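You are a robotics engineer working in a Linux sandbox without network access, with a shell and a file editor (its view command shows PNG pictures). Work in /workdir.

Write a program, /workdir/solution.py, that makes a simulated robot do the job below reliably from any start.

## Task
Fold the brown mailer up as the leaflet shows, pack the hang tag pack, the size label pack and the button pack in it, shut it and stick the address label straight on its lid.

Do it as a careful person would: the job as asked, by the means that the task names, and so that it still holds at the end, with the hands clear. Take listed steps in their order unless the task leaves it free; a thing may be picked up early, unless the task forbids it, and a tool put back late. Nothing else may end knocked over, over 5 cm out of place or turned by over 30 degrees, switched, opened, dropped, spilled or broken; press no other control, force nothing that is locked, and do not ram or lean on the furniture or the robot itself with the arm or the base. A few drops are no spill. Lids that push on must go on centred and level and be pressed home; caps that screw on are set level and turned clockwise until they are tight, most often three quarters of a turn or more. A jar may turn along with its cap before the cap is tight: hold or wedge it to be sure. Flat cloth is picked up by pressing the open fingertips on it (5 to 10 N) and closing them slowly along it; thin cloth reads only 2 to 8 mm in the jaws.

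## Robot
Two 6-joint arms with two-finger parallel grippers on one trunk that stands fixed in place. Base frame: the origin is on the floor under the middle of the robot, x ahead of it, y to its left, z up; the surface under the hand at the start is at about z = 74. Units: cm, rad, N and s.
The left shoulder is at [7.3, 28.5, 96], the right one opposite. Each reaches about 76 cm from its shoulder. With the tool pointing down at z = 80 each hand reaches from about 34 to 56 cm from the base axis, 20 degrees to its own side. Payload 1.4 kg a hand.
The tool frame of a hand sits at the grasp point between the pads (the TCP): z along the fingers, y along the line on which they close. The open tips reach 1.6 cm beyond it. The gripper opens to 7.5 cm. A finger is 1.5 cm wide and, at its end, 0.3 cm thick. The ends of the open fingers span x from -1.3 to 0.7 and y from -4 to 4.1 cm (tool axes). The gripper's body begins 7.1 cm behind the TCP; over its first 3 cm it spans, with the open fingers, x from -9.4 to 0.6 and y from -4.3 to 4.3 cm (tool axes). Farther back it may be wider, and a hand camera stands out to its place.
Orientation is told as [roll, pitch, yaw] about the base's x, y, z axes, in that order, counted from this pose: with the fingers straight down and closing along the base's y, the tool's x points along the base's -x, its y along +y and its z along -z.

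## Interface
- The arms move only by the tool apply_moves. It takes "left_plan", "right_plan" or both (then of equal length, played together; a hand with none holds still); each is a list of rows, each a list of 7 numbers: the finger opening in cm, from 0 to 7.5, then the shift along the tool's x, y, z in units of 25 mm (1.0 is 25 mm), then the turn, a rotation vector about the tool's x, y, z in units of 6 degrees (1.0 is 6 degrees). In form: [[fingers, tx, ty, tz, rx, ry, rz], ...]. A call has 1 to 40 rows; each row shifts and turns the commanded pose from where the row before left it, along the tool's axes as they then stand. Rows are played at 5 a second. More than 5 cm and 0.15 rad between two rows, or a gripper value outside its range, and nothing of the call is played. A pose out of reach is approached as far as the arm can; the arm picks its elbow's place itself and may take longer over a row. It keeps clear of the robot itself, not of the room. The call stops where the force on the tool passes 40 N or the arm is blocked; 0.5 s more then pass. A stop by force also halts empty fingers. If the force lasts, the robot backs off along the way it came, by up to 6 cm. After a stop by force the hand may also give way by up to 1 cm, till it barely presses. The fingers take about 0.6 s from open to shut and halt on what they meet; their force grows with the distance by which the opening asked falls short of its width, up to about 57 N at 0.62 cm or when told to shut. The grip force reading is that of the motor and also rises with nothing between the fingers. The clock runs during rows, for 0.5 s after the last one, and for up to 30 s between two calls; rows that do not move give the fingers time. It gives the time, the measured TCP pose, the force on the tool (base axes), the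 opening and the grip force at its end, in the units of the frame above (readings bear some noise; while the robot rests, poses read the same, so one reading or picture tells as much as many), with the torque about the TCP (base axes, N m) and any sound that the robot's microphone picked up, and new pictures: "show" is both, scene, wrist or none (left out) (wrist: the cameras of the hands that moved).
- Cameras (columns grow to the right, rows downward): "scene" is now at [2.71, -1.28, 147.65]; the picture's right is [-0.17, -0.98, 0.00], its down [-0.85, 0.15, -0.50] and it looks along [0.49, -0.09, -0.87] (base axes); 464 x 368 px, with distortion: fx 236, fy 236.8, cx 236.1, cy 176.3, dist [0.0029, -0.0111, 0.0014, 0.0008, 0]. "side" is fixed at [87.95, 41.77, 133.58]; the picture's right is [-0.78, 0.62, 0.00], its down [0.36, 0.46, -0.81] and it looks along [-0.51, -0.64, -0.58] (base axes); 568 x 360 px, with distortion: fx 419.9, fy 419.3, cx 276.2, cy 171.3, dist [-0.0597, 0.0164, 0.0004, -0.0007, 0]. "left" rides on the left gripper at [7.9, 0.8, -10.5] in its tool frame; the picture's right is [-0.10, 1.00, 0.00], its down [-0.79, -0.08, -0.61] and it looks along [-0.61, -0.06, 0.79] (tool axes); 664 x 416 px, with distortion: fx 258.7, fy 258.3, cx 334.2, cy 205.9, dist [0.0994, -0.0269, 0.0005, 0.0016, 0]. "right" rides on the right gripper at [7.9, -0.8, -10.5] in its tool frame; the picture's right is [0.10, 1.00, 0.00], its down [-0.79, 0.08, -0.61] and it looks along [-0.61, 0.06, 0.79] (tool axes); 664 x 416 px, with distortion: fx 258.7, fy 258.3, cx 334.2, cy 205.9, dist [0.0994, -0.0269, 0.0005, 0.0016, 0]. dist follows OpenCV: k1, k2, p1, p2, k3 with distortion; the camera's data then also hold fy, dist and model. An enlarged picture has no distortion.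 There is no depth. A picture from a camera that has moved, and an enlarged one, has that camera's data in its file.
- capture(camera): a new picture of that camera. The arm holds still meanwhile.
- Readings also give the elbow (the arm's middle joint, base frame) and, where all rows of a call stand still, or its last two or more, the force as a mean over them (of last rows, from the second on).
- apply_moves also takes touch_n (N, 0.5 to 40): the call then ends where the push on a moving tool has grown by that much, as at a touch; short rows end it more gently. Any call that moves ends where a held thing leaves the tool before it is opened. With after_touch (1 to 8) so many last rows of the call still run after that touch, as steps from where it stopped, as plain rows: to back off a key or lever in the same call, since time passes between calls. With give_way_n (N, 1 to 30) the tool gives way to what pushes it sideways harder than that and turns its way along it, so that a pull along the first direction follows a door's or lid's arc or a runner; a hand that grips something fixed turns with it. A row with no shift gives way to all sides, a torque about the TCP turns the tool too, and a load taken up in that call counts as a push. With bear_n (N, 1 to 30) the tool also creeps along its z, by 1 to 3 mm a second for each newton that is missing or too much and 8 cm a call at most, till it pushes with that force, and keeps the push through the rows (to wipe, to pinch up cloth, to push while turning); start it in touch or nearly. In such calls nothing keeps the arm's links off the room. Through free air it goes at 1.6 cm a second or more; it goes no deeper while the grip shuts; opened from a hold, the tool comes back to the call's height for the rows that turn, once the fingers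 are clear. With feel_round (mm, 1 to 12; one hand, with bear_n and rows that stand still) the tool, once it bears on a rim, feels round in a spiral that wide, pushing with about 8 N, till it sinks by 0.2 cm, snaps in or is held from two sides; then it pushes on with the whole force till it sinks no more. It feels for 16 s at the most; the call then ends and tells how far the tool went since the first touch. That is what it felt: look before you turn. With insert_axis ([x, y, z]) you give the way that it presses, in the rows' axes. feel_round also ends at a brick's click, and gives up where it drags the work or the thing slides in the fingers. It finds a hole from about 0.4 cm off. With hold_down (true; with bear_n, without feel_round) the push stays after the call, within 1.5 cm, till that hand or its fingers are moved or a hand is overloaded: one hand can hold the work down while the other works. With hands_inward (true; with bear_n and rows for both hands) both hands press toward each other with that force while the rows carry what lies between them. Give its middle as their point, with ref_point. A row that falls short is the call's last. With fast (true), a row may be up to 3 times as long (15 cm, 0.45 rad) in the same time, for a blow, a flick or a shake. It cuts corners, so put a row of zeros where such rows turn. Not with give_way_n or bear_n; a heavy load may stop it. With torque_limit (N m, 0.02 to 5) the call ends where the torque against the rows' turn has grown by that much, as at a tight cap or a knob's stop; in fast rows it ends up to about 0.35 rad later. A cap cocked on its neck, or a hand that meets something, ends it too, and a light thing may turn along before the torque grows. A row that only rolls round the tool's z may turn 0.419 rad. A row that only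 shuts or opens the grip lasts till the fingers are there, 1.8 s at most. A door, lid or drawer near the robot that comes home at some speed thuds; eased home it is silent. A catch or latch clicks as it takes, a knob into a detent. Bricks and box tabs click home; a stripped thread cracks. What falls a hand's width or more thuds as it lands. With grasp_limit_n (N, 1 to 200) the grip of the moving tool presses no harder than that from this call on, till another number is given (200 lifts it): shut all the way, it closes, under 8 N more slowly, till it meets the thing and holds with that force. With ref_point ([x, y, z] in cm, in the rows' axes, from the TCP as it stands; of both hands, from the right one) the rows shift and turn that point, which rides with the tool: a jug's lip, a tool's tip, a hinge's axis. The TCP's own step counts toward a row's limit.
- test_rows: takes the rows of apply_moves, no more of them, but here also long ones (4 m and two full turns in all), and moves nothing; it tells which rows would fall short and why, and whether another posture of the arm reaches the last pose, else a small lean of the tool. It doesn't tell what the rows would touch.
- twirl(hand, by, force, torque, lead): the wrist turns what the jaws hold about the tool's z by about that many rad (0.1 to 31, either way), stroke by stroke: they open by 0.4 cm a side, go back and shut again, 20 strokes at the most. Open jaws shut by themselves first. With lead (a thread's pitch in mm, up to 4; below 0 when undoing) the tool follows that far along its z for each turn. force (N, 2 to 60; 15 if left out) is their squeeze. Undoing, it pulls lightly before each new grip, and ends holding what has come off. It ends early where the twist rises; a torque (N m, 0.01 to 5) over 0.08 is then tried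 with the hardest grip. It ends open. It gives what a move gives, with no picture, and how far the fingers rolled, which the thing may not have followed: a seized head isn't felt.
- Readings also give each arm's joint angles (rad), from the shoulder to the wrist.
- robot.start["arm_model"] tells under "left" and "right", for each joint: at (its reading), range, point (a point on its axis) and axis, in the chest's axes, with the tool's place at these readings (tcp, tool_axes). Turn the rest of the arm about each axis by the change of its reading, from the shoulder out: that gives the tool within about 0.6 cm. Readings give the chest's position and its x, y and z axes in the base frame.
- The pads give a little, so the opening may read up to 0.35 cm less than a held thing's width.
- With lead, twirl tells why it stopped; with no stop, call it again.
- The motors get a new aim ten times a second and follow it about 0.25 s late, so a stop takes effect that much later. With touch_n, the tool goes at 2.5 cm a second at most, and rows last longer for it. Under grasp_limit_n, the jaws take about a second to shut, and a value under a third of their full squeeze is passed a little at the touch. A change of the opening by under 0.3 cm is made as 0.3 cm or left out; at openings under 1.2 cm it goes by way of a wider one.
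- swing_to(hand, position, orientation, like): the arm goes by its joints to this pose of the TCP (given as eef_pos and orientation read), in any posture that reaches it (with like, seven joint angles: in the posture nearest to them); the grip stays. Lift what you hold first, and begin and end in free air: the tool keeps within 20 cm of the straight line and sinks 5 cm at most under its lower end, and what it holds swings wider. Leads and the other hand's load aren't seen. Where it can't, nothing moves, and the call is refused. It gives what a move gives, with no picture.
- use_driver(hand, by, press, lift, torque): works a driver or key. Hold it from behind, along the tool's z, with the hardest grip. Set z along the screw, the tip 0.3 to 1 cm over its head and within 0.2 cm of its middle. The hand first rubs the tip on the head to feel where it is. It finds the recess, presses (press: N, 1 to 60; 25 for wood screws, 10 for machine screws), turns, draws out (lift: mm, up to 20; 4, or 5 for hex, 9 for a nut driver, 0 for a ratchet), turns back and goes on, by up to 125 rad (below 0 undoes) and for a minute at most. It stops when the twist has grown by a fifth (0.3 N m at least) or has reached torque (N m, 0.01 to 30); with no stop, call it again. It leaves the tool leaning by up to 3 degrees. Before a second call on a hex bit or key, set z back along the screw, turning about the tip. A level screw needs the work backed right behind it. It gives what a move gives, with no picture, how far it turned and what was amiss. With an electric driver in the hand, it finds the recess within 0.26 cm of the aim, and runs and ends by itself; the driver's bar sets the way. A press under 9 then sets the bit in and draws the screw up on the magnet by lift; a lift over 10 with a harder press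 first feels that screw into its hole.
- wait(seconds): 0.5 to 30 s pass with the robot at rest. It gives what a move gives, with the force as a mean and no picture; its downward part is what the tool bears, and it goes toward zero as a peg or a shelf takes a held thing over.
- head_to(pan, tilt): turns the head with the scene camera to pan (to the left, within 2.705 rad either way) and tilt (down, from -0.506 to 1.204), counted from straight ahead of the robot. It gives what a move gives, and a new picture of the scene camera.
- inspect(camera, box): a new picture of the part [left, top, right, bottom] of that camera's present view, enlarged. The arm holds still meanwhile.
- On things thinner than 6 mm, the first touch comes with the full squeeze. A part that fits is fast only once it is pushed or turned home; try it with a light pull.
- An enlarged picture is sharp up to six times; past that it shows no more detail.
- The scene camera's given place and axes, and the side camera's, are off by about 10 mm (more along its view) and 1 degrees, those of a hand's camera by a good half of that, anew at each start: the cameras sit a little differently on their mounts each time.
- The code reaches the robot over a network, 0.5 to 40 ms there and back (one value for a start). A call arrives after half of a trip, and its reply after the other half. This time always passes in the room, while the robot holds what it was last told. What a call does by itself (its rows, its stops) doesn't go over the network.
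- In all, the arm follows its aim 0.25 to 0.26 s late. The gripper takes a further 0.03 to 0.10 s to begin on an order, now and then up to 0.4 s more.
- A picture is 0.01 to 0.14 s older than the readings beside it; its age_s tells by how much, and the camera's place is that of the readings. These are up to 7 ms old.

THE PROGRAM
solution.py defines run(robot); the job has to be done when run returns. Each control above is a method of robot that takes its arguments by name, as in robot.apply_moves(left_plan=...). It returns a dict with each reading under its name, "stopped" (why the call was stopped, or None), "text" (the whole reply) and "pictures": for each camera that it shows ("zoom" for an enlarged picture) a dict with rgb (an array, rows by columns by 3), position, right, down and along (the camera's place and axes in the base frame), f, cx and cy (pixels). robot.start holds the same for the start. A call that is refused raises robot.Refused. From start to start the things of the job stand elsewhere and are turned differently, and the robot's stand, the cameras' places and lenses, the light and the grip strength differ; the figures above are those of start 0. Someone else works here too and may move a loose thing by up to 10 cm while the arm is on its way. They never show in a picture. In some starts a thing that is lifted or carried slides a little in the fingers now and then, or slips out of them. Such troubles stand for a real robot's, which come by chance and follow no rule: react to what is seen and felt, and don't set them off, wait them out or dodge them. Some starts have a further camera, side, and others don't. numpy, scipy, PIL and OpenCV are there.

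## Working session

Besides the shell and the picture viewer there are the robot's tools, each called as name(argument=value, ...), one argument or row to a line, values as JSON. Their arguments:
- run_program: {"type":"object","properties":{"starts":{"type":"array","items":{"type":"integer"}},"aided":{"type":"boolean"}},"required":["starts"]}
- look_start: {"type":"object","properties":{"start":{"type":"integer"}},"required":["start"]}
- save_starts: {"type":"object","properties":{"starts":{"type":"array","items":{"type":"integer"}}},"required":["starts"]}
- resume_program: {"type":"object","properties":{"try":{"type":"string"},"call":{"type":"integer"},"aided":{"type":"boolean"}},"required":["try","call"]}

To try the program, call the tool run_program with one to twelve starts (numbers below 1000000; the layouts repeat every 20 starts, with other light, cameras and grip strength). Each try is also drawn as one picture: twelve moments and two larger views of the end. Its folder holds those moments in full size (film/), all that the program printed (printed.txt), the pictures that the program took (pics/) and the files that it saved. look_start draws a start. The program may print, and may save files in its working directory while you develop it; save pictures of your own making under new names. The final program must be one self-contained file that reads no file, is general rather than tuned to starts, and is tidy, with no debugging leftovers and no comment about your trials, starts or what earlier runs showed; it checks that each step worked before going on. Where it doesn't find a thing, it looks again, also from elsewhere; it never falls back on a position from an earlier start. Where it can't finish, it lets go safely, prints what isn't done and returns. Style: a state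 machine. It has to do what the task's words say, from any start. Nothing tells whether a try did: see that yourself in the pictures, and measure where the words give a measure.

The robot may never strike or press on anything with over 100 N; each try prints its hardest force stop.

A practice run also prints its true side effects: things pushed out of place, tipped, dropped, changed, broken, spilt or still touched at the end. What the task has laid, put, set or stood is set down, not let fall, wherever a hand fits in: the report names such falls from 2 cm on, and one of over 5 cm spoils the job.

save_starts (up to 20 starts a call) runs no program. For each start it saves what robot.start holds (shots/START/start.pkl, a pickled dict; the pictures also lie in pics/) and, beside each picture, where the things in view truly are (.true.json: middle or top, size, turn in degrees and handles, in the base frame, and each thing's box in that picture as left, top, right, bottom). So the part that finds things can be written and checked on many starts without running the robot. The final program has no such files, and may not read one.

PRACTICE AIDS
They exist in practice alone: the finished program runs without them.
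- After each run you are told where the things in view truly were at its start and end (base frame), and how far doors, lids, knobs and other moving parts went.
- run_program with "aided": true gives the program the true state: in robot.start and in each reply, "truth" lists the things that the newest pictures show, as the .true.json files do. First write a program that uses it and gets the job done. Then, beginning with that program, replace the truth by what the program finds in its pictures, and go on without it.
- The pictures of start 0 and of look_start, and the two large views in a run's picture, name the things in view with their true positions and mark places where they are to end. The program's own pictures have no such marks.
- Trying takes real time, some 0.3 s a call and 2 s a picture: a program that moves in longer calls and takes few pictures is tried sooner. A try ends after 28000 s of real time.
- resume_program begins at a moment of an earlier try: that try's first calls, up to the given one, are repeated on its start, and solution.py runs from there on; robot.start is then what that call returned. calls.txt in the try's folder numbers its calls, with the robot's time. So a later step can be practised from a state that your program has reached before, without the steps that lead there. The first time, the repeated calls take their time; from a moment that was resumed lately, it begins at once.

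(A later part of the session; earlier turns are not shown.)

```bash
cd /workdir && cat p3_bench.py
```

```text
# ---------------------------------------------------------------- the bench

PARKED = {h: Stop(vec(25, 31 * s, TABLE + 26), down(180)) for h, s in SIDE.items()}
LOOKOUT = {h: Stop(vec(29, 20 * s - 4, TABLE + 24), yawed(-58 * s) @ ahead(28) @ down(180), 7.5) for h, s in SIDE.items()}
PACK_LOOKS = [Stop(vec(x, y, TABLE + 24), ahead(lean) @ down(180), 7.5) for x, y, lean in ((27, -28, 0), (36, -24, 25), (30, -6, 15))]
LABEL_LOOKS = [Stop(vec(x, y, TABLE + 22), ahead(20) @ down(180), 7.5) for x, y in ((38, 24), (30, 14))]
IN_SIDE_WALL = {"front ear": 89.5, "back ear": 89.5, "outer": 89.5, "top": 82, "inner": 98}
# Looks at the flat blank that calibrate the left hand: tip x, y, z from the blank, lean ahead, lean inward, camera side.
CALIBRATION_LOOKS = [
    (-4, -2, 14, 15, 45, 240), (0, 4, 16, -20, 45, 240), (-6, -3, 10, 0, -5, 220), (0, 4, 10, 35, -15, 220),
    (0, 9, 12, 5, 45, 150), (-4, 6, 13, 40, 20, 130), (-7, 6, 13, 15, -10, 90), (10, 7, 11, 35, 15, 70),
    (3, 9, 15, 35, 10, 60), (-1, 9, 13, 0, 30, 50)]


def blank_gap(pose, points):
    """The least distance from the flat blank at (x, y, yaw) to these points."""
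    local = (points - vec(*pose[:2], 0)) @ yawed(pose[2])
    return sample(OUTLINE, (local[:, :2] + GRID_ORIGIN) * GRID).min() if len(points) else np.inf


class Bench:
    """What is known of the things on the table, how they are found, and how the hands get about among them."""

    def __init__(self, robot):
        self.robot = robot
        self.hands = Hands(robot)
        self.white, self.mount, self.head_errors = {}, {}, np.zeros(6)
        self.centre, self.yaw = None, 0.0                # the mailer's frame
        self.folds = {name: 0.0 for name in PANELS}
        self.last_seen = None                            # both, as the last look found them
        self.packs = {}                                  # those on the table, by name: (centre, yaw)
        self.label = None                                # on the feeder: (centre, direction from the free end to the far one)
        self.held = {}                                   # by hand: a thing's name, and the stop at which it was taken
        self.holding = {}                                # the stop of a hand that stays on the box while the other one works
        self.table_front, self.wall, self.leaflet = 0.0, -100.0, np.zeros((0, 3))

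    # ---- frames

    def world(self, point):
        return self.centre + np.asarray(point, float) @ yawed(self.yaw).T

    def local(self, point):
        return (point - self.centre) @ yawed(self.yaw)

    def at(self, point, R, g=None, part=TIP, push=FREE):
        """The stop that puts a part of the tool at a point, all in the mailer's frame."""
        B = yawed(self.yaw)
        return Stop(self.world(point) - B @ R @ part, B @ R, g, B @ push, part)

    def where(self, h, part=TIP):
        p, R = self.hands.pose(h)
        return self.local(p + R @ part)

    def frame(self, panel, folds):
        """A panel's turn and shift from the flat blank, with some creases at other angles than now."""
        return panel_frames({**self.folds, **folds})[panel]

    def work_place(self):
        """Where the hands reach every fold (x, y, yaw), as near as feeder, leaflet and the table's edges allow."""
        if self.folds["back"] > 30:
            return vec(40.5, max(-4.5, self.wall + 37.5), 0)
        fixed = np.vstack([self.feeder_points(), self.leaflet])
        places = [vec(x, y, 0) for x in np.arange(max(31, self.table_front + 7), 42, 0.5) for y in np.arange(max(-9, self.wall + 37), 0, 0.5)]
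        return min(places, key=lambda p: np.hypot(p[0] - 36, p[1] + 4) + 10 * max(0, 1.2 - blank_gap(p, fixed)))

    def off_place(self):
        """By how many times its tolerance the mailer is off the work place."""
        off = vec(*self.centre[:2], wrap(self.yaw)) - self.work_place()
        return np.abs(off / (1.0, 1.0, 2.5)).max()

    # ---- getting about

    def feeder_points(self):
        if self.label is None:
            return np.zeros((0, 3))
        centre, yaw = self.label
        feeder = block(centre + yawed(yaw) @ vec(FEEDER_BEHIND, 0, -FEEDER[2] / 2), yaw, FEEDER, 1.5)
        return np.vstack([feeder, block(centre, yaw, LABEL, 1.5)])

    def pack_points(self, but=None):
        return np.vstack([np.zeros((0, 3))] + [block(*place, PACKS[name].size, 1.2) for name, place in self.packs.items() if name != but])

    def obstacles(self, but=None):
        frames = panel_frames(self.folds)
        mailer = [self.world(points @ frames[name][0].T + frames[name][1]) for name, points in PANEL_POINTS.items() if name != but]
        return cKDTree(np.vstack(mailer + [self.feeder_points(), self.pack_points(but)]))

    def clearance(self, h, postures, g, obstacles, tips=True, load=0.0):
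        """The least room that a hand has in these postures; load is the radius of what it holds."""
        hands, least = self.hands, np.inf
        others, their_radii = hands.arm[OTHER[h]].spheres(hands.want[OTHER[h]], hands.opening[OTHER[h]])
        for q in postures:
            centres, radii = hands.arm[h].spheres(q, g, tips)
            if load:
                centres, radii = np.vstack([centres, hands.arm[h].true_pose(q)[0]]), np.r_[radii, load]
            x, y, z = centres.T
            gaps = [z - TABLE + 0.5, y - self.wall - 1, np.maximum(x - PLATFORM_FRONT, z - PLATFORM_TOP), obstacles.query(centres)[0] - 0.3,
                    (np.linalg.norm(centres[:, None] - others, axis=2) - their_radii).min(1) - 1]
            least = min(least, (np.min(gaps, 0) - radii).min())
        return least

    def room_at(self, h, stops, obstacles, tips=False):
        """The least room that a hand has at these stops, or far below zero where it doesn't reach one."""
        hands, least = self.hands, np.inf
        for stop in stops:
            if (least := min(least, hands.leeway(h, stop, 0.1))) < -3:
                return least
        return min(least, self.clearance(h, [hands.solve(h, stop.p, stop.R, hands.want[h]) for stop in stops], stops[0].g, obstacles, tips))

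    def eased(self, h, stop):
        """The stop with the tool leaning as much farther ahead as the arm needs to reach it."""
        point = stop.p + stop.R @ stop.part
        leaning = (stop._replace(p=point - R @ stop.part, R=R) for R in (ahead(lean) @ stop.R for lean in range(0, 40, 5)))
        return next((option for option in leaning if self.hands.reaches(h, option, 0.02)), stop)

    def travel(self, h, stop, load=0.0):
        """Takes a hand through free air to a stop, by the simplest way that has room."""
        hands, arm, obstacles = self.hands, self.hands.arm[h], self.obstacles()
        g = hands.opening[h] if stop.g is None else stop.g
        start, end = hands.want[h], hands.solve(h, stop.p, stop.R, hands.want[h])
        if np.abs(end - start).max() < 0.01 and g == hands.opening[h]:
            return

        def shifted(q, *shift):
            p, R = arm.true_pose(q)
            return arm.solve(p + shift, R, q)[0]

        def routes():
            yield [end]
            aside = hands.solve(h, *PARKED[h][:2], start)
            for up, back, out in ((5, 0, 0), (10, 3, 0), (6, 6, 0), (6, 2, 8), (16, 5, 0), (10, 8, 10)):
                first, last = (shifted(q, -back, out * SIDE[h], up) for q in (start, end))
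                yield from ([first, end], [last, end], [first, last, end], [first, aside, last, end])

        def room(route):
            legs = [np.linspace(a, b, int(np.abs(b - a).max() / 0.1) + 3)[1:] for a, b in zip([start] + route, route)]
            return self.clearance(h, np.vstack(legs), max(g, hands.width(h)), obstacles, load=load)

        enough, best = min(2.0, room([start]) - 0.2, self.clearance(h, [end], max(g, hands.width(h)), obstacles, load=load) - 0.2), None
        for route in routes():
            found = room(route)
            if best is None or found > best[0] + 0.1:
                best = found, route
            if found >= enough:
                break
        hands.swing(h, best[1], g)
        if np.linalg.norm(hands.pose(h)[0] - stop.p) > 2.5:
            hands.resync(h)
            raise Trouble(f"the {h} hand was held back on its way")

    def move(self, h, stops, **how):
        return self.hands.move(**{h: stops}, **how)

    def park(self):
        for h in SIDE:
            self.travel(h, PARKED[h])

    # ---- looking

    def head_view(self, picture):
        view = View(picture, self.white.get("scene"))
        self.white["scene"] = view.white
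        view.p, view.R = head_pose(view, self.head_errors)
        return view

    def overview(self):
        self.hands.last = self.robot.head_to(pan=0.0, tilt=1.05)
        return self.head_view(self.hands.last["pictures"]["scene"])

    def close_up(self, overview, points, border=4):
        pixels = overview.pixels(np.asarray(points))
        low, high = pixels.min(0) - border, pixels.max(0) + border
        half = max((high - low) / overview.size).clip(1 / 6, 1) * overview.size / 2
        middle = np.clip((low + high) / 2, half, overview.size - half)
        box = [int(x) for x in np.r_[middle - half, middle + half]]
        return self.head_view(self.robot.inspect(camera="scene", box=box)["pictures"]["zoom"])

    def hand_view(self, h):
        self.hands.last = self.hands.rest(h, rows=1, show="wrist")
        view, (p, R) = View(self.hands.last["pictures"][h], self.white[h]), self.hands.pose(h)
        place, axes = mounted(self.mount[h], self.hands.arm[h].errors)
        view.p, view.R = p + R @ place, R @ axes
        return view

    def find_blank(self, with_head=False):
        overview = self.overview()
        self.centre, self.yaw, share = search_blank(overview)
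        if share < 0.5:
            raise Trouble("the flat mailer is not in view")
        view = self.close_up(overview, self.world([(u, v, 0) for *_, outline in PANELS.values() for u, v in outline]))
        self.centre, self.yaw, errors, share = fit_blank(view, self.centre, self.yaw, with_head)
        self.head_errors += errors
        return share

    def calibrate_hand(self, h):
        """Fits an arm's errors to what its camera sees of the flat blank; gives the share of the rim that fits."""
        hands, shots = self.hands, []
        middle = np.clip(self.centre, (35, -6, TABLE), (41, 1, TABLE))
        stops = [Stop(middle + vec(x, y * SIDE[h], z) - tool(h, *lean) @ TIP, tool(h, *lean), 7.5) for x, y, z, *lean in CALIBRATION_LOOKS]
        for stop in stops + [LOOKOUT[h]]:
            self.travel(h, stop)
            shots.append((hands.rest(h, show="wrist")["pictures"][h], hands.joints(h)))
        self.white[h] = np.median([View(picture).white for picture, _ in shots], 0)
        shots = [(View(picture, self.white[h]), q) for picture, q in shots]
        p, R = hands.reading(h)
        self.mount[h] = R.T @ (shots[-1][0].p - p), R.T @ shots[-1][0].R
        hands.arm[h].errors, share = fit_arm(hands.arm[h], shots, self.mount[h], hands.width(h), self.centre, self.yaw)
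        self.travel(h, PARKED[h])
        return share

    def find_bounds(self):
        """The table's front edge, the wall at its right edge and the foot of the leaflet."""
        self.table_front, self.wall, self.leaflet = table_bounds(self.overview())

    def spot(self, search, fit, h=None):
        """The first of a search's finds that an exact fit bears out, in the view of a hand or in close-ups from the head."""
        view = self.hand_view(h) if h else self.overview()
        for rough in search(view):
            if found := fit(view if h else self.close_up(view, block(*rough, (14, 14, 2))), *rough):
                return found

    def find_packs(self, names):
        """Looks for these packs with the head, and for those that it misses with the right hand's camera."""
        self.park()
        self.packs = {name: place for name, place in self.packs.items() if name not in names}
        for stop in [None] + PACK_LOOKS:
            for name in [name for name in names if name not in self.packs]:
                if stop:
                    self.travel("right", stop)
                if found := self.spot(lambda view: search_pack(view, name), lambda view, *rough: fit_pack(view, name, *rough), stop and "right"):
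                    self.packs[name] = found

    def find_label(self):
        """Looks for the label on its feeder with the head, and if need be with the left hand's camera."""
        self.park()
        for stop in [None] + LABEL_LOOKS:
            if stop:
                self.travel("left", stop)
            if found := self.spot(search_label, fit_label, stop and "left"):
                self.label = found
                return
        raise Trouble("the label is not in view")

    def locked(self, h):
        return self.folds[h + " outer"] > 80 and self.folds[h + " top"] + self.folds[h + " inner"] > 160

    def loose_creases(self):
        """All creases but those that a finished side wall holds."""
        fixed = [name for h in SIDE if self.locked(h) for name in ("front", "back", *(f"{h} {part}" for part in IN_SIDE_WALL))]
        return [name for name in NAMES if name not in fixed]

    def look(self, *changed):
        """Measures the mailer's place and creases with the head and the free hands; the changed creases may stand at any angle.

        Gives the head's view.
        """
        free = [h for h in SIDE if h not in self.holding]
        for h in free:
            self.travel(h, LOOKOUT[h]._replace(g=None if h in self.held else 7.5))
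        guesses = [np.r_[self.centre[:2], self.yaw, [self.folds[name] for name in NAMES]]]
        if self.last_seen is not None and abs(self.last_seen - guesses[0]).max() > 5:
            guesses.append(self.last_seen)
        overview = self.overview()
        extent = np.vstack([Shape(x).corners for x in guesses + [shift_mailer(CardView(overview), guesses[0])]])
        views = [self.close_up(overview, extent, 10)] + [self.hand_view(h) for h in free]
        uncovered = 0.8 if self.holding else 1.0
        x, share = track_mailer(views, guesses, changed)
        if share < 0.8 * uncovered:
            x, share = max((x, share), track_mailer(views, guesses, [*changed, *self.loose_creases()]), key=lambda fit: fit[1])
        if share < 0.55 * uncovered:
            raise Trouble("the mailer is not clearly seen")
        self.last_seen, self.centre, self.yaw, self.folds = x, vec(*x[:2], TABLE), x[2], dict(zip(NAMES, x[3:]))
        for h in filter(self.locked, SIDE):
            self.folds.update({f"{h} {part}": angle for part, angle in IN_SIDE_WALL.items()}, front=89)
        return views[0]
```

```bash
cd /workdir && sed -n 1,230p p4_fold.py
```

```text
# ---------------------------------------------------------------- folding

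def moment(stiffness, angle, rest=-np.inf):
    """What a crease holds against being bent to an angle (N cm): it is a spring until it yields."""
    return stiffness * np.clip(angle - rest, 0, 0.4 * angle + 9.6)


def sprung_back(angle):
    """Where a crease comes to rest after it was bent to an angle."""
    return 0.6 * (angle - 16)


def landing(stop):
    """The stops that bring a hand down slowly, since a bump counts as a high force."""
    hovering = [stop._replace(p=stop.p + up * UP, push=FREE) for up in (1.2, 0.8, 0.5, 0.25, 0)]
    return hovering + [stop._replace(push=share * stop.push) for share in (0.15, 0.35, 1)]


class Folder(Bench):
    """The hands' work on the mailer. Each step leaves in self.folds what it expects the creases to be."""

    # ---- holding and letting go

    def press_on(self, h, spot, R, force):
        self.travel(h, self.at((*spot, 5), R, 0, CORNER))
        self.move(h, landing(self.at((*spot, CARD), R, 0, CORNER, -force * UP)))

    def lift_off(self, h, up=8):
        p, R = self.hands.goal(h)
        self.move(h, [Stop(p, R), Stop(p + up * UP, R)])

    def pinch_wall(self, h, force=10):
        """Takes a finished side wall between the fingers and presses it on the table."""
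        def astride(z, g, n=0):
            return self.at((1 - 0.7 * (z - 3), 8.5 * SIDE[h], z), ahead(35) @ down(180), g, TIP, -n * UP)

        self.travel(h, astride(10, 3.5))
        self.move(h, astride(3, 3.5))
        self.hands.rest(h, 0)
        self.holding[h] = astride(3, 0, force)
        self.move(h, self.holding[h])

    def let_go(self, h, back=9):
        hands = self.hands
        p, R = hands.pose(h)
        self.holding.pop(h, None)
        self.move(h, Stop(p, R))
        hands.rest(h, min(7.5, max(3.0, hands.width(h) + 1)), options=dict(grasp_limit_n=200))
        while back > 1 and not hands.reaches(h, Stop(p - back * R[:, 2], R)):
            back -= 1
        self.move(h, Stop(p - back * R[:, 2], R))

    def press_ridge(self, h):
        """Holds the box down with the fingertips astride the outer corner of a side wall."""
        s, R = SIDE[h], tool(h, 8, 55, 180)
        upper = vec(0, np.sign(R[2, 1]) * 0.65, 1.6)
        stops = [self.at((-1, s * (8.25 + out), WALL_TOP + up), R, 1.3, upper, n * vec(0, -0.12 * s, -1))
                 for up, out, n in ((4, 4, 0), (0.5, 2, 0), (0.4, -0.2, 0), (0, -0.2, 3), (0, 0, 16))]
        self.travel(h, stops[0])
        self.move(h, stops[1:])

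    # ---- flaps that lie on the table

    def stroke(self, h, flap, choices, out, length, angle, most_lean):
        """One fingertip stands on the card behind a crease. The other closes on the flap's edge and takes it up as the hand leans back.

        choices are pairs of a point on the crease and a tool attitude, the squarest first, which a flat flap needs.
        Gives the angle at which the flap is to come to rest.
        """
        hands, out, obstacles = self.hands, vec(*out, 0), self.obstacles(but=flap)
        axis, press = np.cross(out, UP), -13 * UP
        reach, height = length * vec(*cos_sin(angle))

        def heel(g):
            return vec(0.6, -np.sign(R[:, 1] @ out) * g / 2, 1.6)

        def stand(lean, g, push=FREE, up=0.0, asked=None):
            return self.at(foot + up * UP, rot(axis * np.radians(lean)) @ R, asked or g, heel(g), push)

        def footing():
            return vec(*self.where(h, heel(hands.width(h)))[:2], CARD)

        def by_leaning(base, asked):
            stops = []
            for lean in np.r_[1, np.linspace(0, most_lean, most_lean // 8 + 2)[1:]]:
                c, s = cos_sin(lean)
                stops.append(stand(lean, base * c + np.sqrt(max(1, length ** 2 - (base * s + height) ** 2)), press - 2 * out, asked=asked))
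            return stops, lean, angle + lean

        def by_closing(base):
            top = min(most_lean, 45, np.degrees(np.arcsin(min(1, (length - 1.5) / max(base, 0.1)))))
            peak, stops = min(168, 90 + top + np.degrees(np.arcsin(min(1, base * cos_sin(top)[0] / length)))), []
            for a in np.linspace(angle, peak, int(abs(peak - angle) / 8) + 2):
                lean = np.interp(a, [angle, 130, 150, 170], [0, top, top, top - 15 * (base > length - 0.3)])
                c, s = cos_sin(a - lean)
                span = base * cos_sin(lean)[0] + length * c if c > 0 else base * cos_sin(a)[1] / s
                stops.append(stand(lean, np.clip(span + 0.25, 1.25, 7.5), press - 3 * out * (a > 90)))
            return stops, lean, peak

        leans, behind = range(most_lean, 24, -5), min(7.1 - reach, length + 0.3)
        plans = list(product(choices, leans[:-1])) if angle < 5 else [(choice, lean) for lean in leans for choice in choices]
        for needed, (choice, most_lean) in product((0.2, -1), plans):
            crease, R = vec(*choice[0], CARD), choice[1]
            foot = crease - behind * out
            stops, lean, _ = by_leaning(behind, 7.5) if angle < 31 else by_closing(behind)
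            if self.room_at(h, [stand(lean, 7.5, press), stand(-4, 7.5, press - 3 * out)] + stops[::-2], obstacles) > needed:
                break
        else:
            raise Trouble(f"there is no room to raise the {flap} flap")
        tilt, footed, squeeze = (-4.5, -18 * UP - 4 * out, 9) if angle < 5 else (-3, press - 3 * out, 7)
        self.travel(h, self.eased(h, stand(-4, 7.5, up=height + 3)))
        self.move(h, landing(stand(tilt - 1, 7.5, footed)) + [stand(tilt, 7.5, footed)] * 2)
        foot = footing()
        behind = (crease - foot) @ out
        asked = behind + reach - 1.8
        if angle < 31:
            self.move(h, [stand(tilt + a, 7.1, footed, asked=asked) for a in np.linspace(0, 1.5, 6)], options=dict(grasp_limit_n=squeeze))
            foot = footing()
            if angle > 12 and hands.width(h) < asked + 0.6:
                angle = max(31, np.degrees(np.arccos(np.clip((hands.width(h) - behind) / length, 0, 1))))
        stops, lean, peak = by_leaning(hands.width(h) - reach, asked) if angle < 31 else by_closing(behind)
        self.move(h, stops + stops[-1:] * 2, turn=8.2, options=dict(grasp_limit_n=7 if angle < 31 else 16))
        foot = footing()
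        self.move(h, [stand(lean, g, press) for g in np.linspace(hands.width(h), 7.5, 4)[[1, 2, 3, 3]]], options=dict(grasp_limit_n=200))
        foot = footing()
        self.move(h, [stand(lean, 7.5), stand(lean, 7.5, up=1.5), self.eased(h, stand(lean / 2, 7.5, up=length + 2.5))], turn=8.2)
        return max(angle, sprung_back(peak))

    def crease_inner_wall(self, h):
        s, top = SIDE[h], self.folds[h + " top"]
        choices = [((-1, 15.45 * s), ahead(forward) @ down(180)) for forward in (8, 2, 15)]
        self.folds[h + " inner"] = self.stroke(h, h + " inner", choices, (0, s), 6.3, top + self.folds[h + " inner"], 55) - top

    def fold_back_ear(self, side):
        name, s = side + " back ear", SIDE[side]
        choices = [((8.3, 8.5 * s), ahead(forward) @ down(180)) for forward in (5, 10, 15, 22)]
        self.folds[name] = self.stroke("right", name, choices, (0, s), 5.15, self.folds[name], 50 if self.folds[name] < 31 else 40)

    def raise_front(self):
        choices = [((-5.67, v), leftward(skew) @ down(270)) for skew in (4, 12, 25) for v in (-3.5, 3.5)]
        self.folds["front"] = self.stroke("right", "front", choices, (-1, 0), 6.18, self.folds["front"], 50)

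    # ---- flaps that stand

    def set_front(self):
        """Pushes the front wall over with the back of a shut finger until its ears give, so that it stays upright."""
        def pushing(angle, load, off=(0, 0, 0)):
            Q, t = self.frame("front", {"front": angle})
            outward, normal = -Q[:, 0], Q[:, 2]
            R = ahead(np.interp(angle, [75, 115], [20, 38])) @ leftward(10) @ down(270)
            s = np.sign(R[:, 1] @ (normal - outward))
            flank = R @ vec(0, -s * 0.19, 0.98)
            flank = unit(flank * (1, 0, 1))
            tip = Q @ vec(-11.85, -4, 0) + t + 1.2 * (flank if flank @ normal < 0 else -outward)
            return self.at(tip + off, R, 0, vec(0, s * 0.22, 1.6), load * moment(0.374, angle) / (5 if angle > 70 else 6.18) * normal)

        start = self.folds["front"]
        self.press_on("left", (3, 6), tool("left", 20, 30, 130), 15)
        self.travel("right", pushing(start, 0, (-2, 0, 4)))
        self.move("right", [pushing(start, 0, (back, 0, 0)) for back in (-1.5, -0.7, 0)]
                  + [pushing(a, 1) for a in (72, 80, 90, 100, 110, 118, 124, 128, 131, 133) if a > start])
        for loads in ((1.2, 1.4, 1.7, 2), (2.3, 2.6, 2.9, 3.2, 3.2, 3.2)):
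            self.move("right", [pushing(133 + 3.5 * load, load) for load in loads])
        self.move("right", [pushing(*x) for x in ((138, 2), (133, 1), (120, 0.7), (100, 0.4), (80, 0), (70, 0), (70, 0, (0, 0, 5)))])
        self.folds.update({"front": 84, "left front ear": -8, "right front ear": -8})
        self.lift_off("left")

    def fold_front_ear(self, h):
        """Pinches the ear from above and turns it right round."""
        hands, s, name = self.hands, SIDE[h], h + " front ear"

        def pinching(angle, g=None, up=0.0):
            Q, t = self.frame(name, {name: angle})
            z, x = Q[:, 0], -s * Q[:, 1]
            return self.at(Q @ vec(-9.07 - up, 12.2 * s, CARD / 2) + t, np.c_[x, np.cross(z, x), z], g, CORNER)

        self.press_on(OTHER[h], (1, -13 * s), tool(OTHER[h], 10, 25, 180), 15)
        start = first = self.folds[name]
        while first < start + 45 and not hands.reaches(h, pinching(first), 0.04):
            first += 2
        R = pinching(first).R
        above, astride = (Stop(stop.p + (stop.R - R) @ CORNER, R, 4) for stop in (pinching(start, up=6), pinching(start)))
        self.travel(h, above)
        self.move(h, [astride, pinching(first, 3), pinching(first + 3, 0)])
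        hands.rest(h, 0)
        self.move(h, [pinching(a) for a in [*np.arange(first + 10, 166, 12), 166, 166, *np.linspace(166, 88, 7)]])
        hands.rest(h, 2.5, rows=1)
        self.move(h, pinching(88, 2.5, 7))
        self.folds[name] = 86
        self.lift_off(OTHER[h])

    def crease_outer_wall(self, h):
        """Pinches the raised inner wall and takes the outer wall up by it."""
        hands, s = self.hands, SIDE[h]
        start, top, rest = self.folds[h + " outer"], self.folds[h + " top"], self.folds[h + " inner"]
        steep = max(top + rest, 55 - start)

        def pinching(outer, inner, g=None, up=0.0, load=0):
            folds = {h + " outer": outer, h + " inner": inner - top}
            (Q, t), R = self.frame(h + " inner", folds), leftward(-s * (90 - outer - inner)) @ ahead(15) @ down(180)
            push = load * moment(0.255, outer, start) / 6.5 * self.frame(h + " outer", folds)[0][:, 2]
            return self.at(Q @ vec(0, 19.4 * s, CARD / 2) + t - up * R[:, 2], R, g, CORNER, push)

        self.press_on(OTHER[h], (0, -3 * s), tool(OTHER[h], 10, 32, 180), 15)
        stop, R = pinching(start, top + rest), pinching(start, steep).R
        astride = Stop(stop.p + (stop.R - R) @ CORNER, R, 4)
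        self.travel(h, Stop(astride.p - 5 * R[:, 2], R, 4))
        self.move(h, [astride, pinching(start, steep, 3), pinching(start, steep, 0)])
        hands.rest(h, 0)
        self.move(h, [pinching(a, np.interp(a, [40, 90], [steep, 25]), load=1) for a in [*np.arange(start + 10, 90, 10), 90, 90]])
        self.move(h, [pinching(*x) for x in ((75, 28), (60, 32), (46, 36))])
        hands.rest(h, 3, rows=1)
        self.move(h, pinching(46, 36, 3, 7))
        self.folds[h + " outer"] = 42
        self.lift_off(OTHER[h])

    def hold_back_up(self):
        """Cranks the back wall up by its ears, hand over hand; the left hand then keeps it up and the box down.

        While both hands have an ear they take the mailer farther out, where the side walls can be pressed.
        """
        hands = self.hands

        def take_ear(h):
            name = h + " back ear"
            riding = self.frame(name, {name: 90})[0].T @ ahead(3) @ down(180)

            def pinching(angle, g=None, back=0.0, press=0.0, ear=self.folds[name]):
```

```bash
cd /workdir && sed -n 230,430p p4_fold.py
```

```text
            def pinching(angle, g=None, back=0.0, press=0.0, ear=self.folds[name]):
                Q, t = self.frame(name, {"back": angle, name: ear})
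                return self.at(Q @ (vec(9.3, 10.3 * SIDE[h], CARD / 2) - back * riding[:, 2]) + t, Q @ riding, g, TIP, -press * UP)

            self.travel(h, pinching(self.folds["back"], 4, 7))
            self.move(h, pinching(self.folds["back"], 4))
            hands.rest(h, 0, rows=1)
            return pinching

        right = None
        if self.folds["back"] < 36:
            right = take_ear("right")
            self.move("right", [right(a, press=1.5) for a in np.linspace(self.folds["back"], 46, 7)])
            self.folds["back"] = 46
        left = take_ear("left")
        if right:
            self.centre, self.yaw = vec(*self.work_place()[:2] - (1, 0), TABLE), 0.0
            hands.move(step=1, turn=3, left=[left(46, press=1)] * 2, right=[right(46, press=1)] * 2)
            self.move("right", right(46, 0))
            hands.rest("right", 3, rows=1)
            self.move("right", right(46, 3, 8))
            self.travel("right", PARKED["right"])
        held = left(86, press=8, ear=87)
        tip, edge = yawed(self.yaw) @ leftward(2.5) @ yawed(-self.yaw), self.world((0, 8.83, 0.1))
        self.holding["left"] = held._replace(p=edge + tip @ (held.p - edge), R=tip @ held.R)
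        self.move("left", [left(a, press=2) for a in np.linspace(self.folds["back"], 86, 7)] + [held, self.holding["left"]])
        self.folds["back"] = 86

    def roll_wall(self, h):
        """One fingertip rolls the inner wall over the ears while the other backs the outer wall; then the palm presses the tabs home."""
        hands, s, forward, radius = self.hands, SIDE[h], ahead(46) @ down(180), 4.3
        outer0, top0, inner0 = (self.folds[f"{h} {name}"] for name in ("outer", "top", "inner"))

        def rolling(outer, top, inner, off=0.0, load=1):
            outer, top, inner = max(outer, outer0), max(top, top0), max(top + inner, top0 + inner0) - max(top, top0)
            folds = {h + " outer": outer, h + " top": top, h + " inner": inner}
            (Q, t), (P, c) = self.frame(h + " inner", folds), self.frame(h + " outer", folds)
            lead = Q @ vec(2.7, s * (15.81 + radius), 0) + t
            across = lead - (P @ vec(2.7, s * 11.4, -0.1) + c)
            lean = np.clip(np.degrees(np.arctan2(across[2], -s * across[1])), 2, np.interp(outer, [45, 85], [38, 54]))
            g = np.clip(across @ P[:, 2] / cos_sin(lean + outer - 90)[0], np.clip(np.linalg.norm(across), 1.3, 5), 7.5)
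            closing = np.clip((top + inner - 125) / 30, 0, 1)
            push = (1 - closing) * moment(0.24, inner, inner0 - 3) / radius * Q[:, 2] + (outer > 85) * vec(0.3, -1.5 * s, -2 * closing)
            return self.at(lead - off * Q[:, 2], leftward(-s * lean) @ forward, g, vec(0.3, -s * g / 2, 1.6), load * push)

        def astride(z, g, force=0, u=2.7):
            return self.at((u, s * 8.45, z), forward, g, TIP, -force * UP)._replace(part=PALM)

        clear = rolling(0, 0, 0, off=2, load=0)
        self.travel(h, clear._replace(p=clear.p + yawed(self.yaw) @ vec(-3, 2 * s, 6)))
        self.move(h, [clear._replace(p=clear.p + yawed(self.yaw) @ vec(-2, 1.5 * s, 1)), clear, rolling(0, 0, 0, load=0)])
        self.move(h, [rolling(*x) for x in ((55, 3, 36), (70, 6, 44), (85, 8, 60), (88, 10, 74), (89, 12, 88))])
        self.move(h, [rolling(*x) for x in ((89, 12, 104), (89, 12, 118), (89, 18, 126), (90, 32, 125), (90, 48, 124))])
        self.move(h, [astride(2.2, 1.3, 6), astride(1.9, 1.3, 12), astride(1.9, 1.3, 12)])
        home = self.seat_tabs(h)
        self.folds.update(zip((h + " outer", h + " top", h + " inner"), (90, 85, 95) if home else (52, 36, 75)))
        self.move(h, [Stop(*hands.pose(h), 1.3, -3 * UP, PALM), astride(2.7, 1.3)], options=dict(grasp_limit_n=200))
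        self.move(h, [astride(2.7, 3 if home else 7)] * 3 + [astride(11, None, u=-4.3)])

    def seat_tabs(self, h):
        """With the palm on the wall's top, the hand rolls until its inner fingertip holds the tabs over their slots.

        It then presses and rolls back little by little, which takes the friction off until they click in.
        """
        hands = self.hands

        def press(force, roll):
            p, R = hands.pose(h)
            rolled = yawed(self.yaw) @ leftward(SIDE[h] * roll) @ ahead(46) @ down(180)
            self.move(h, [Stop(p + (R - rolled) @ PALM, rolled, 1.3, -force * UP, PALM)] * 3)
            return np.linalg.norm(hands.last[h + "_contact_force"])

        hands.clicks = 0
        for light, most, firm in ((8, 7.5, 31), (3, 10.5, 33), (3, 7.5, 34)):
            for roll in (0, most / 2, most):
                press(light, roll)
            force, felt = 20, press(20, most)
            for roll in [most, *np.arange(most, -1, -1.5), 3, 6, 3, 0]:
                if hands.clicks >= 2:
                    return True
                force += min(0.7 * (firm - felt), 6, 38 - force)
                felt = press(force, roll)
        return hands.clicks >= 2

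    # ---- the lid

    def crease_wings(self):
        """Both hands pinch the lid's wings and turn them in, one after the other."""
        c, s = cos_sin(48)

        def pinching(h, angle, g=None, back=0.0, turn=0.0):
            z, x = vec(-c, -SIDE[h] * s, 0), vec(-s, SIDE[h] * c, 0)
            Q, t = self.frame(h + " wing", {h + " wing": angle})
            R = Q @ leftward(SIDE[h] * turn) @ np.c_[x, np.cross(z, x), z]
            return self.at(Q @ (vec(19.37, SIDE[h] * 11.56, CARD / 2) - back * z) + t, R, g)

        def both(angles, *how):
            self.hands.move(**{h: [pinching(h, a, *how) for a in angles[h]] for h in SIDE})

        start, rest = {h: self.folds[h + " wing"] for h in SIDE}, sprung_back(120)
        for h in SIDE:
            self.travel(h, pinching(h, start[h], 4, 5, 12))
        both({h: [start[h]] for h in SIDE}, 4)
        both({h: [start[h]] * 4 for h in SIDE}, 0)
        both({"left": np.linspace(start["left"], 90, 11).clip(None, 30), "right": np.linspace(start["right"], 132, 11).clip(None, 120)})
        both({"left": [30] * 6, "right": np.linspace(120, 50, 6)})
        both({"left": np.linspace(36, 132, 9).clip(None, 120), "right": [50] * 9})
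        both({"left": np.linspace(120, rest, 5), "right": np.linspace(50, rest, 5)})
        both({h: [rest] * 2 for h in SIDE}, 2.5)
        both({h: [rest] for h in SIDE}, 2.5, 6)
        self.folds.update({h + " wing": rest for h in SIDE})

    def flatten_wings(self):
        """With one finger behind the lid, each hand wipes its wing round and pinches it flat, so that it stays square."""
        Q, t = self.frame("lid", {"back": 88})

        def wiping(h, angle, slack, load=1.0, out=0.0, up=0.0, radius=4.2):
            rest = self.folds[h + " wing"]
            c, s = cos_sin(rest if angle is None else angle)
            depth = radius * s - CARD / 2 * c + CARD / 2
            g = np.clip(depth + slack, 0, 7.5)
            point = Q @ vec(18.97 + up, SIDE[h] * (7.66 + radius * c + CARD / 2 * s + out), depth - max(g, 0.6) / 2) + t
            push = load * moment(0.22, angle or 0, rest) / radius * s
            return self.at(point, tool(h, 5 + 2 * up, 55, 90), g, vec(-0.55, 0, 1.6), vec(0, -SIDE[h] * push, 0))

        def both(steps, **how):
            self.hands.move(**{h: [wiping(h, *step) for step in steps] for h in SIDE}, **how)

        for h in SIDE:
            self.travel(h, wiping(h, None, 2.5, 0, 5, 4))
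        both([(None, 2.5, 0, 2.5), (None, 2.5, 0)])
        both([step for step in ((75, 2.3), (90, 2), (105, 1.8), (118, 1.5), (130, 1.1), (140, 0.7)) if step[0] > self.folds["left wing"]])
        both([(150, 0.3, 0.7), (160, 0, 0.3), (170, -2, 0)], options=dict(grasp_limit_n=15))
        both([(172, -2, 0)] * 6)
        both([(164, 0.3, 0), (152, 0.6, 0.3), (138, 0.9, 0.3), (125, 1.2, 0, 0, 0, 5), (115, 1.2, 0, 1, 0, 6.6)], options=dict(grasp_limit_n=200))
        both([(90, 1.2, 0, 3, 0, 6.2), (90, 1.2, 0, 6, 3, 6.2)])
        self.folds.update({h + " wing": 90 for h in SIDE})

    def crease_tuck(self):
        """Pinches the tuck flap from above and bends it forward."""
        hands, lid0, tuck0 = self.hands, self.folds["lid"], self.folds["tuck"]

        def pinching(lid, tuck, lean, g=0.0, off=-CARD / 2, up=0.0):
            Q, t = self.frame("tuck", {"lid": lid, "tuck": max(tuck, tuck0)})
            R = ahead(lean) @ down(270)
            return self.at(Q @ vec(26.85 + up, 0, -off) + t, R, g, vec(0, np.sign(R[0, 1]) * g / 2, 1.6))

        top = 85
        while top > 60 and not hands.reaches("right", pinching(-15, top, top - 15), 0.06):
            top -= 3
        self.press_ridge("left")
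        self.travel("right", pinching(lid0, 0, 35, 4, 2, 4))
        self.move("right", [pinching(lid0, *x) for x in ((0, 30, 4, 1.8), (8, 28, 2.5, 0.6), (16, 26, 1.2, 0.2), (25, 25))])
        hands.rest("right", 0)
        bends = (-5, 36), (-9, 47), (-13, 58), (-15, top), (-15, top), (-9, 55), (-3, 45), (0, 36)
        self.move("right", [pinching(lid, tuck, lid + tuck) for lid, tuck in bends])
        self.move("right", [pinching(0, 36, 36, 4, 1.85, up) for up in (0, 0, 3)])
        self.folds["tuck"] = 33
        self.lift_off("left")

    def shut_lid(self):
        """The front fingertip curls the tuck flap in and draws the lid down; the rear one lands on the lid and presses it home."""
        g, radius, v = 5.4, 3.7, 1.5
        lid0, tuck0 = self.folds["lid"], self.folds["tuck"]
        rear = vec(0, np.sign(down(270)[0, 1]) * g / 2, 1.6)

        def touches(lid, tuck, clear=0.0, off=0.0, up=0.0):
            """Where the front fingertip is on the flap, and how far from its crease the rear one is on the lid."""
            folds = {"back": 90, "lid": lid, "tuck": tuck}
            (Q, t), (L, e) = self.frame("tuck", folds), self.frame("lid", folds)
            front = Q @ vec(22.95 + radius + up, v, -off) + t
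            along, _, depth = L.T @ (front - e)
            along -= np.sqrt(max(0, g * g - (depth + clear) ** 2))
            return front, L @ vec(along, v, -clear) + e, along - 11.97, Q, L

        def curling(lid, tuck, clear=0.0, lean=None, load=1, off=0.0, up=0.0):
            front, back, lever, Q, L = touches(lid, tuck, clear, off, up)
            (c, s), on_tuck = cos_sin(tuck), moment(0.33, tuck, tuck0) / radius
            lacking = moment(0.65, lid, lid0) - on_tuck * (radius + 11 * c)
            push = on_tuck * Q[:, 2] + (lacking / max(11 * s, 5) * Q[:, 0] if clear else lacking / lever * L[:, 2])
            lean = np.degrees(np.arctan2(*(back - front)[[2, 0]])) if lean is None else lean
            return self.at(front, ahead(lean) @ down(270), g, rear * (1, -1, 1), load * push)

        def pressing(lid, load=1.0, lean=-4, off=0.0):
            lever, (L, e) = touches(69, 111)[2], self.frame("lid", {"back": 90, "lid": lid})
            return self.at(L @ vec(11.97 + lever, v, -off) + e, ahead(lean) @ down(270), g, rear, load * moment(0.65, lid, lid0) / lever * L[:, 2])

        self.press_ridge("left")
        self.travel("right", curling(lid0, tuck0, 1, 30, 0, 2, 2.5))
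        self.move("right", [curling(lid0, tuck0, 1, 28, 0, 1.5), curling(lid0, tuck0, 1, 24, 0, 0.2)])
        self.move("right", [curling(max(lid, lid0), max(tuck, tuck0 + more), 1, lean) for lid, tuck, more, lean in ((14, 45, 8, 20), (28, 55, 14, 16), (36, 65, 18, 14))])
        self.move("right", [curling(*x) for x in ((40, 80, 1.2), (42, 92, 1), (43, 102, 0.7), (45, 107), (45, 108), (45, 108))])
        self.move("right", [curling(*x) for x in ((52, 114), (58, 114), (58, 114), (64, 113), (69, 111), (69, 111))])
        self.move("right", [pressing(*x) for x in ((71, 1, 20), (73, 1, 8), (75,), (82, 1.5), (82, 1.5), (89, 1.8), (89, 1.8), (92, 2.7), (92, 2.7), (92, 2.7))])
        self.move("right", [pressing(90, 0), pressing(88, 0, off=3), pressing(88, 0, off=8)])
        self.folds.update({"lid": 91, "tuck": 88})
        self.lift_off("left")
```

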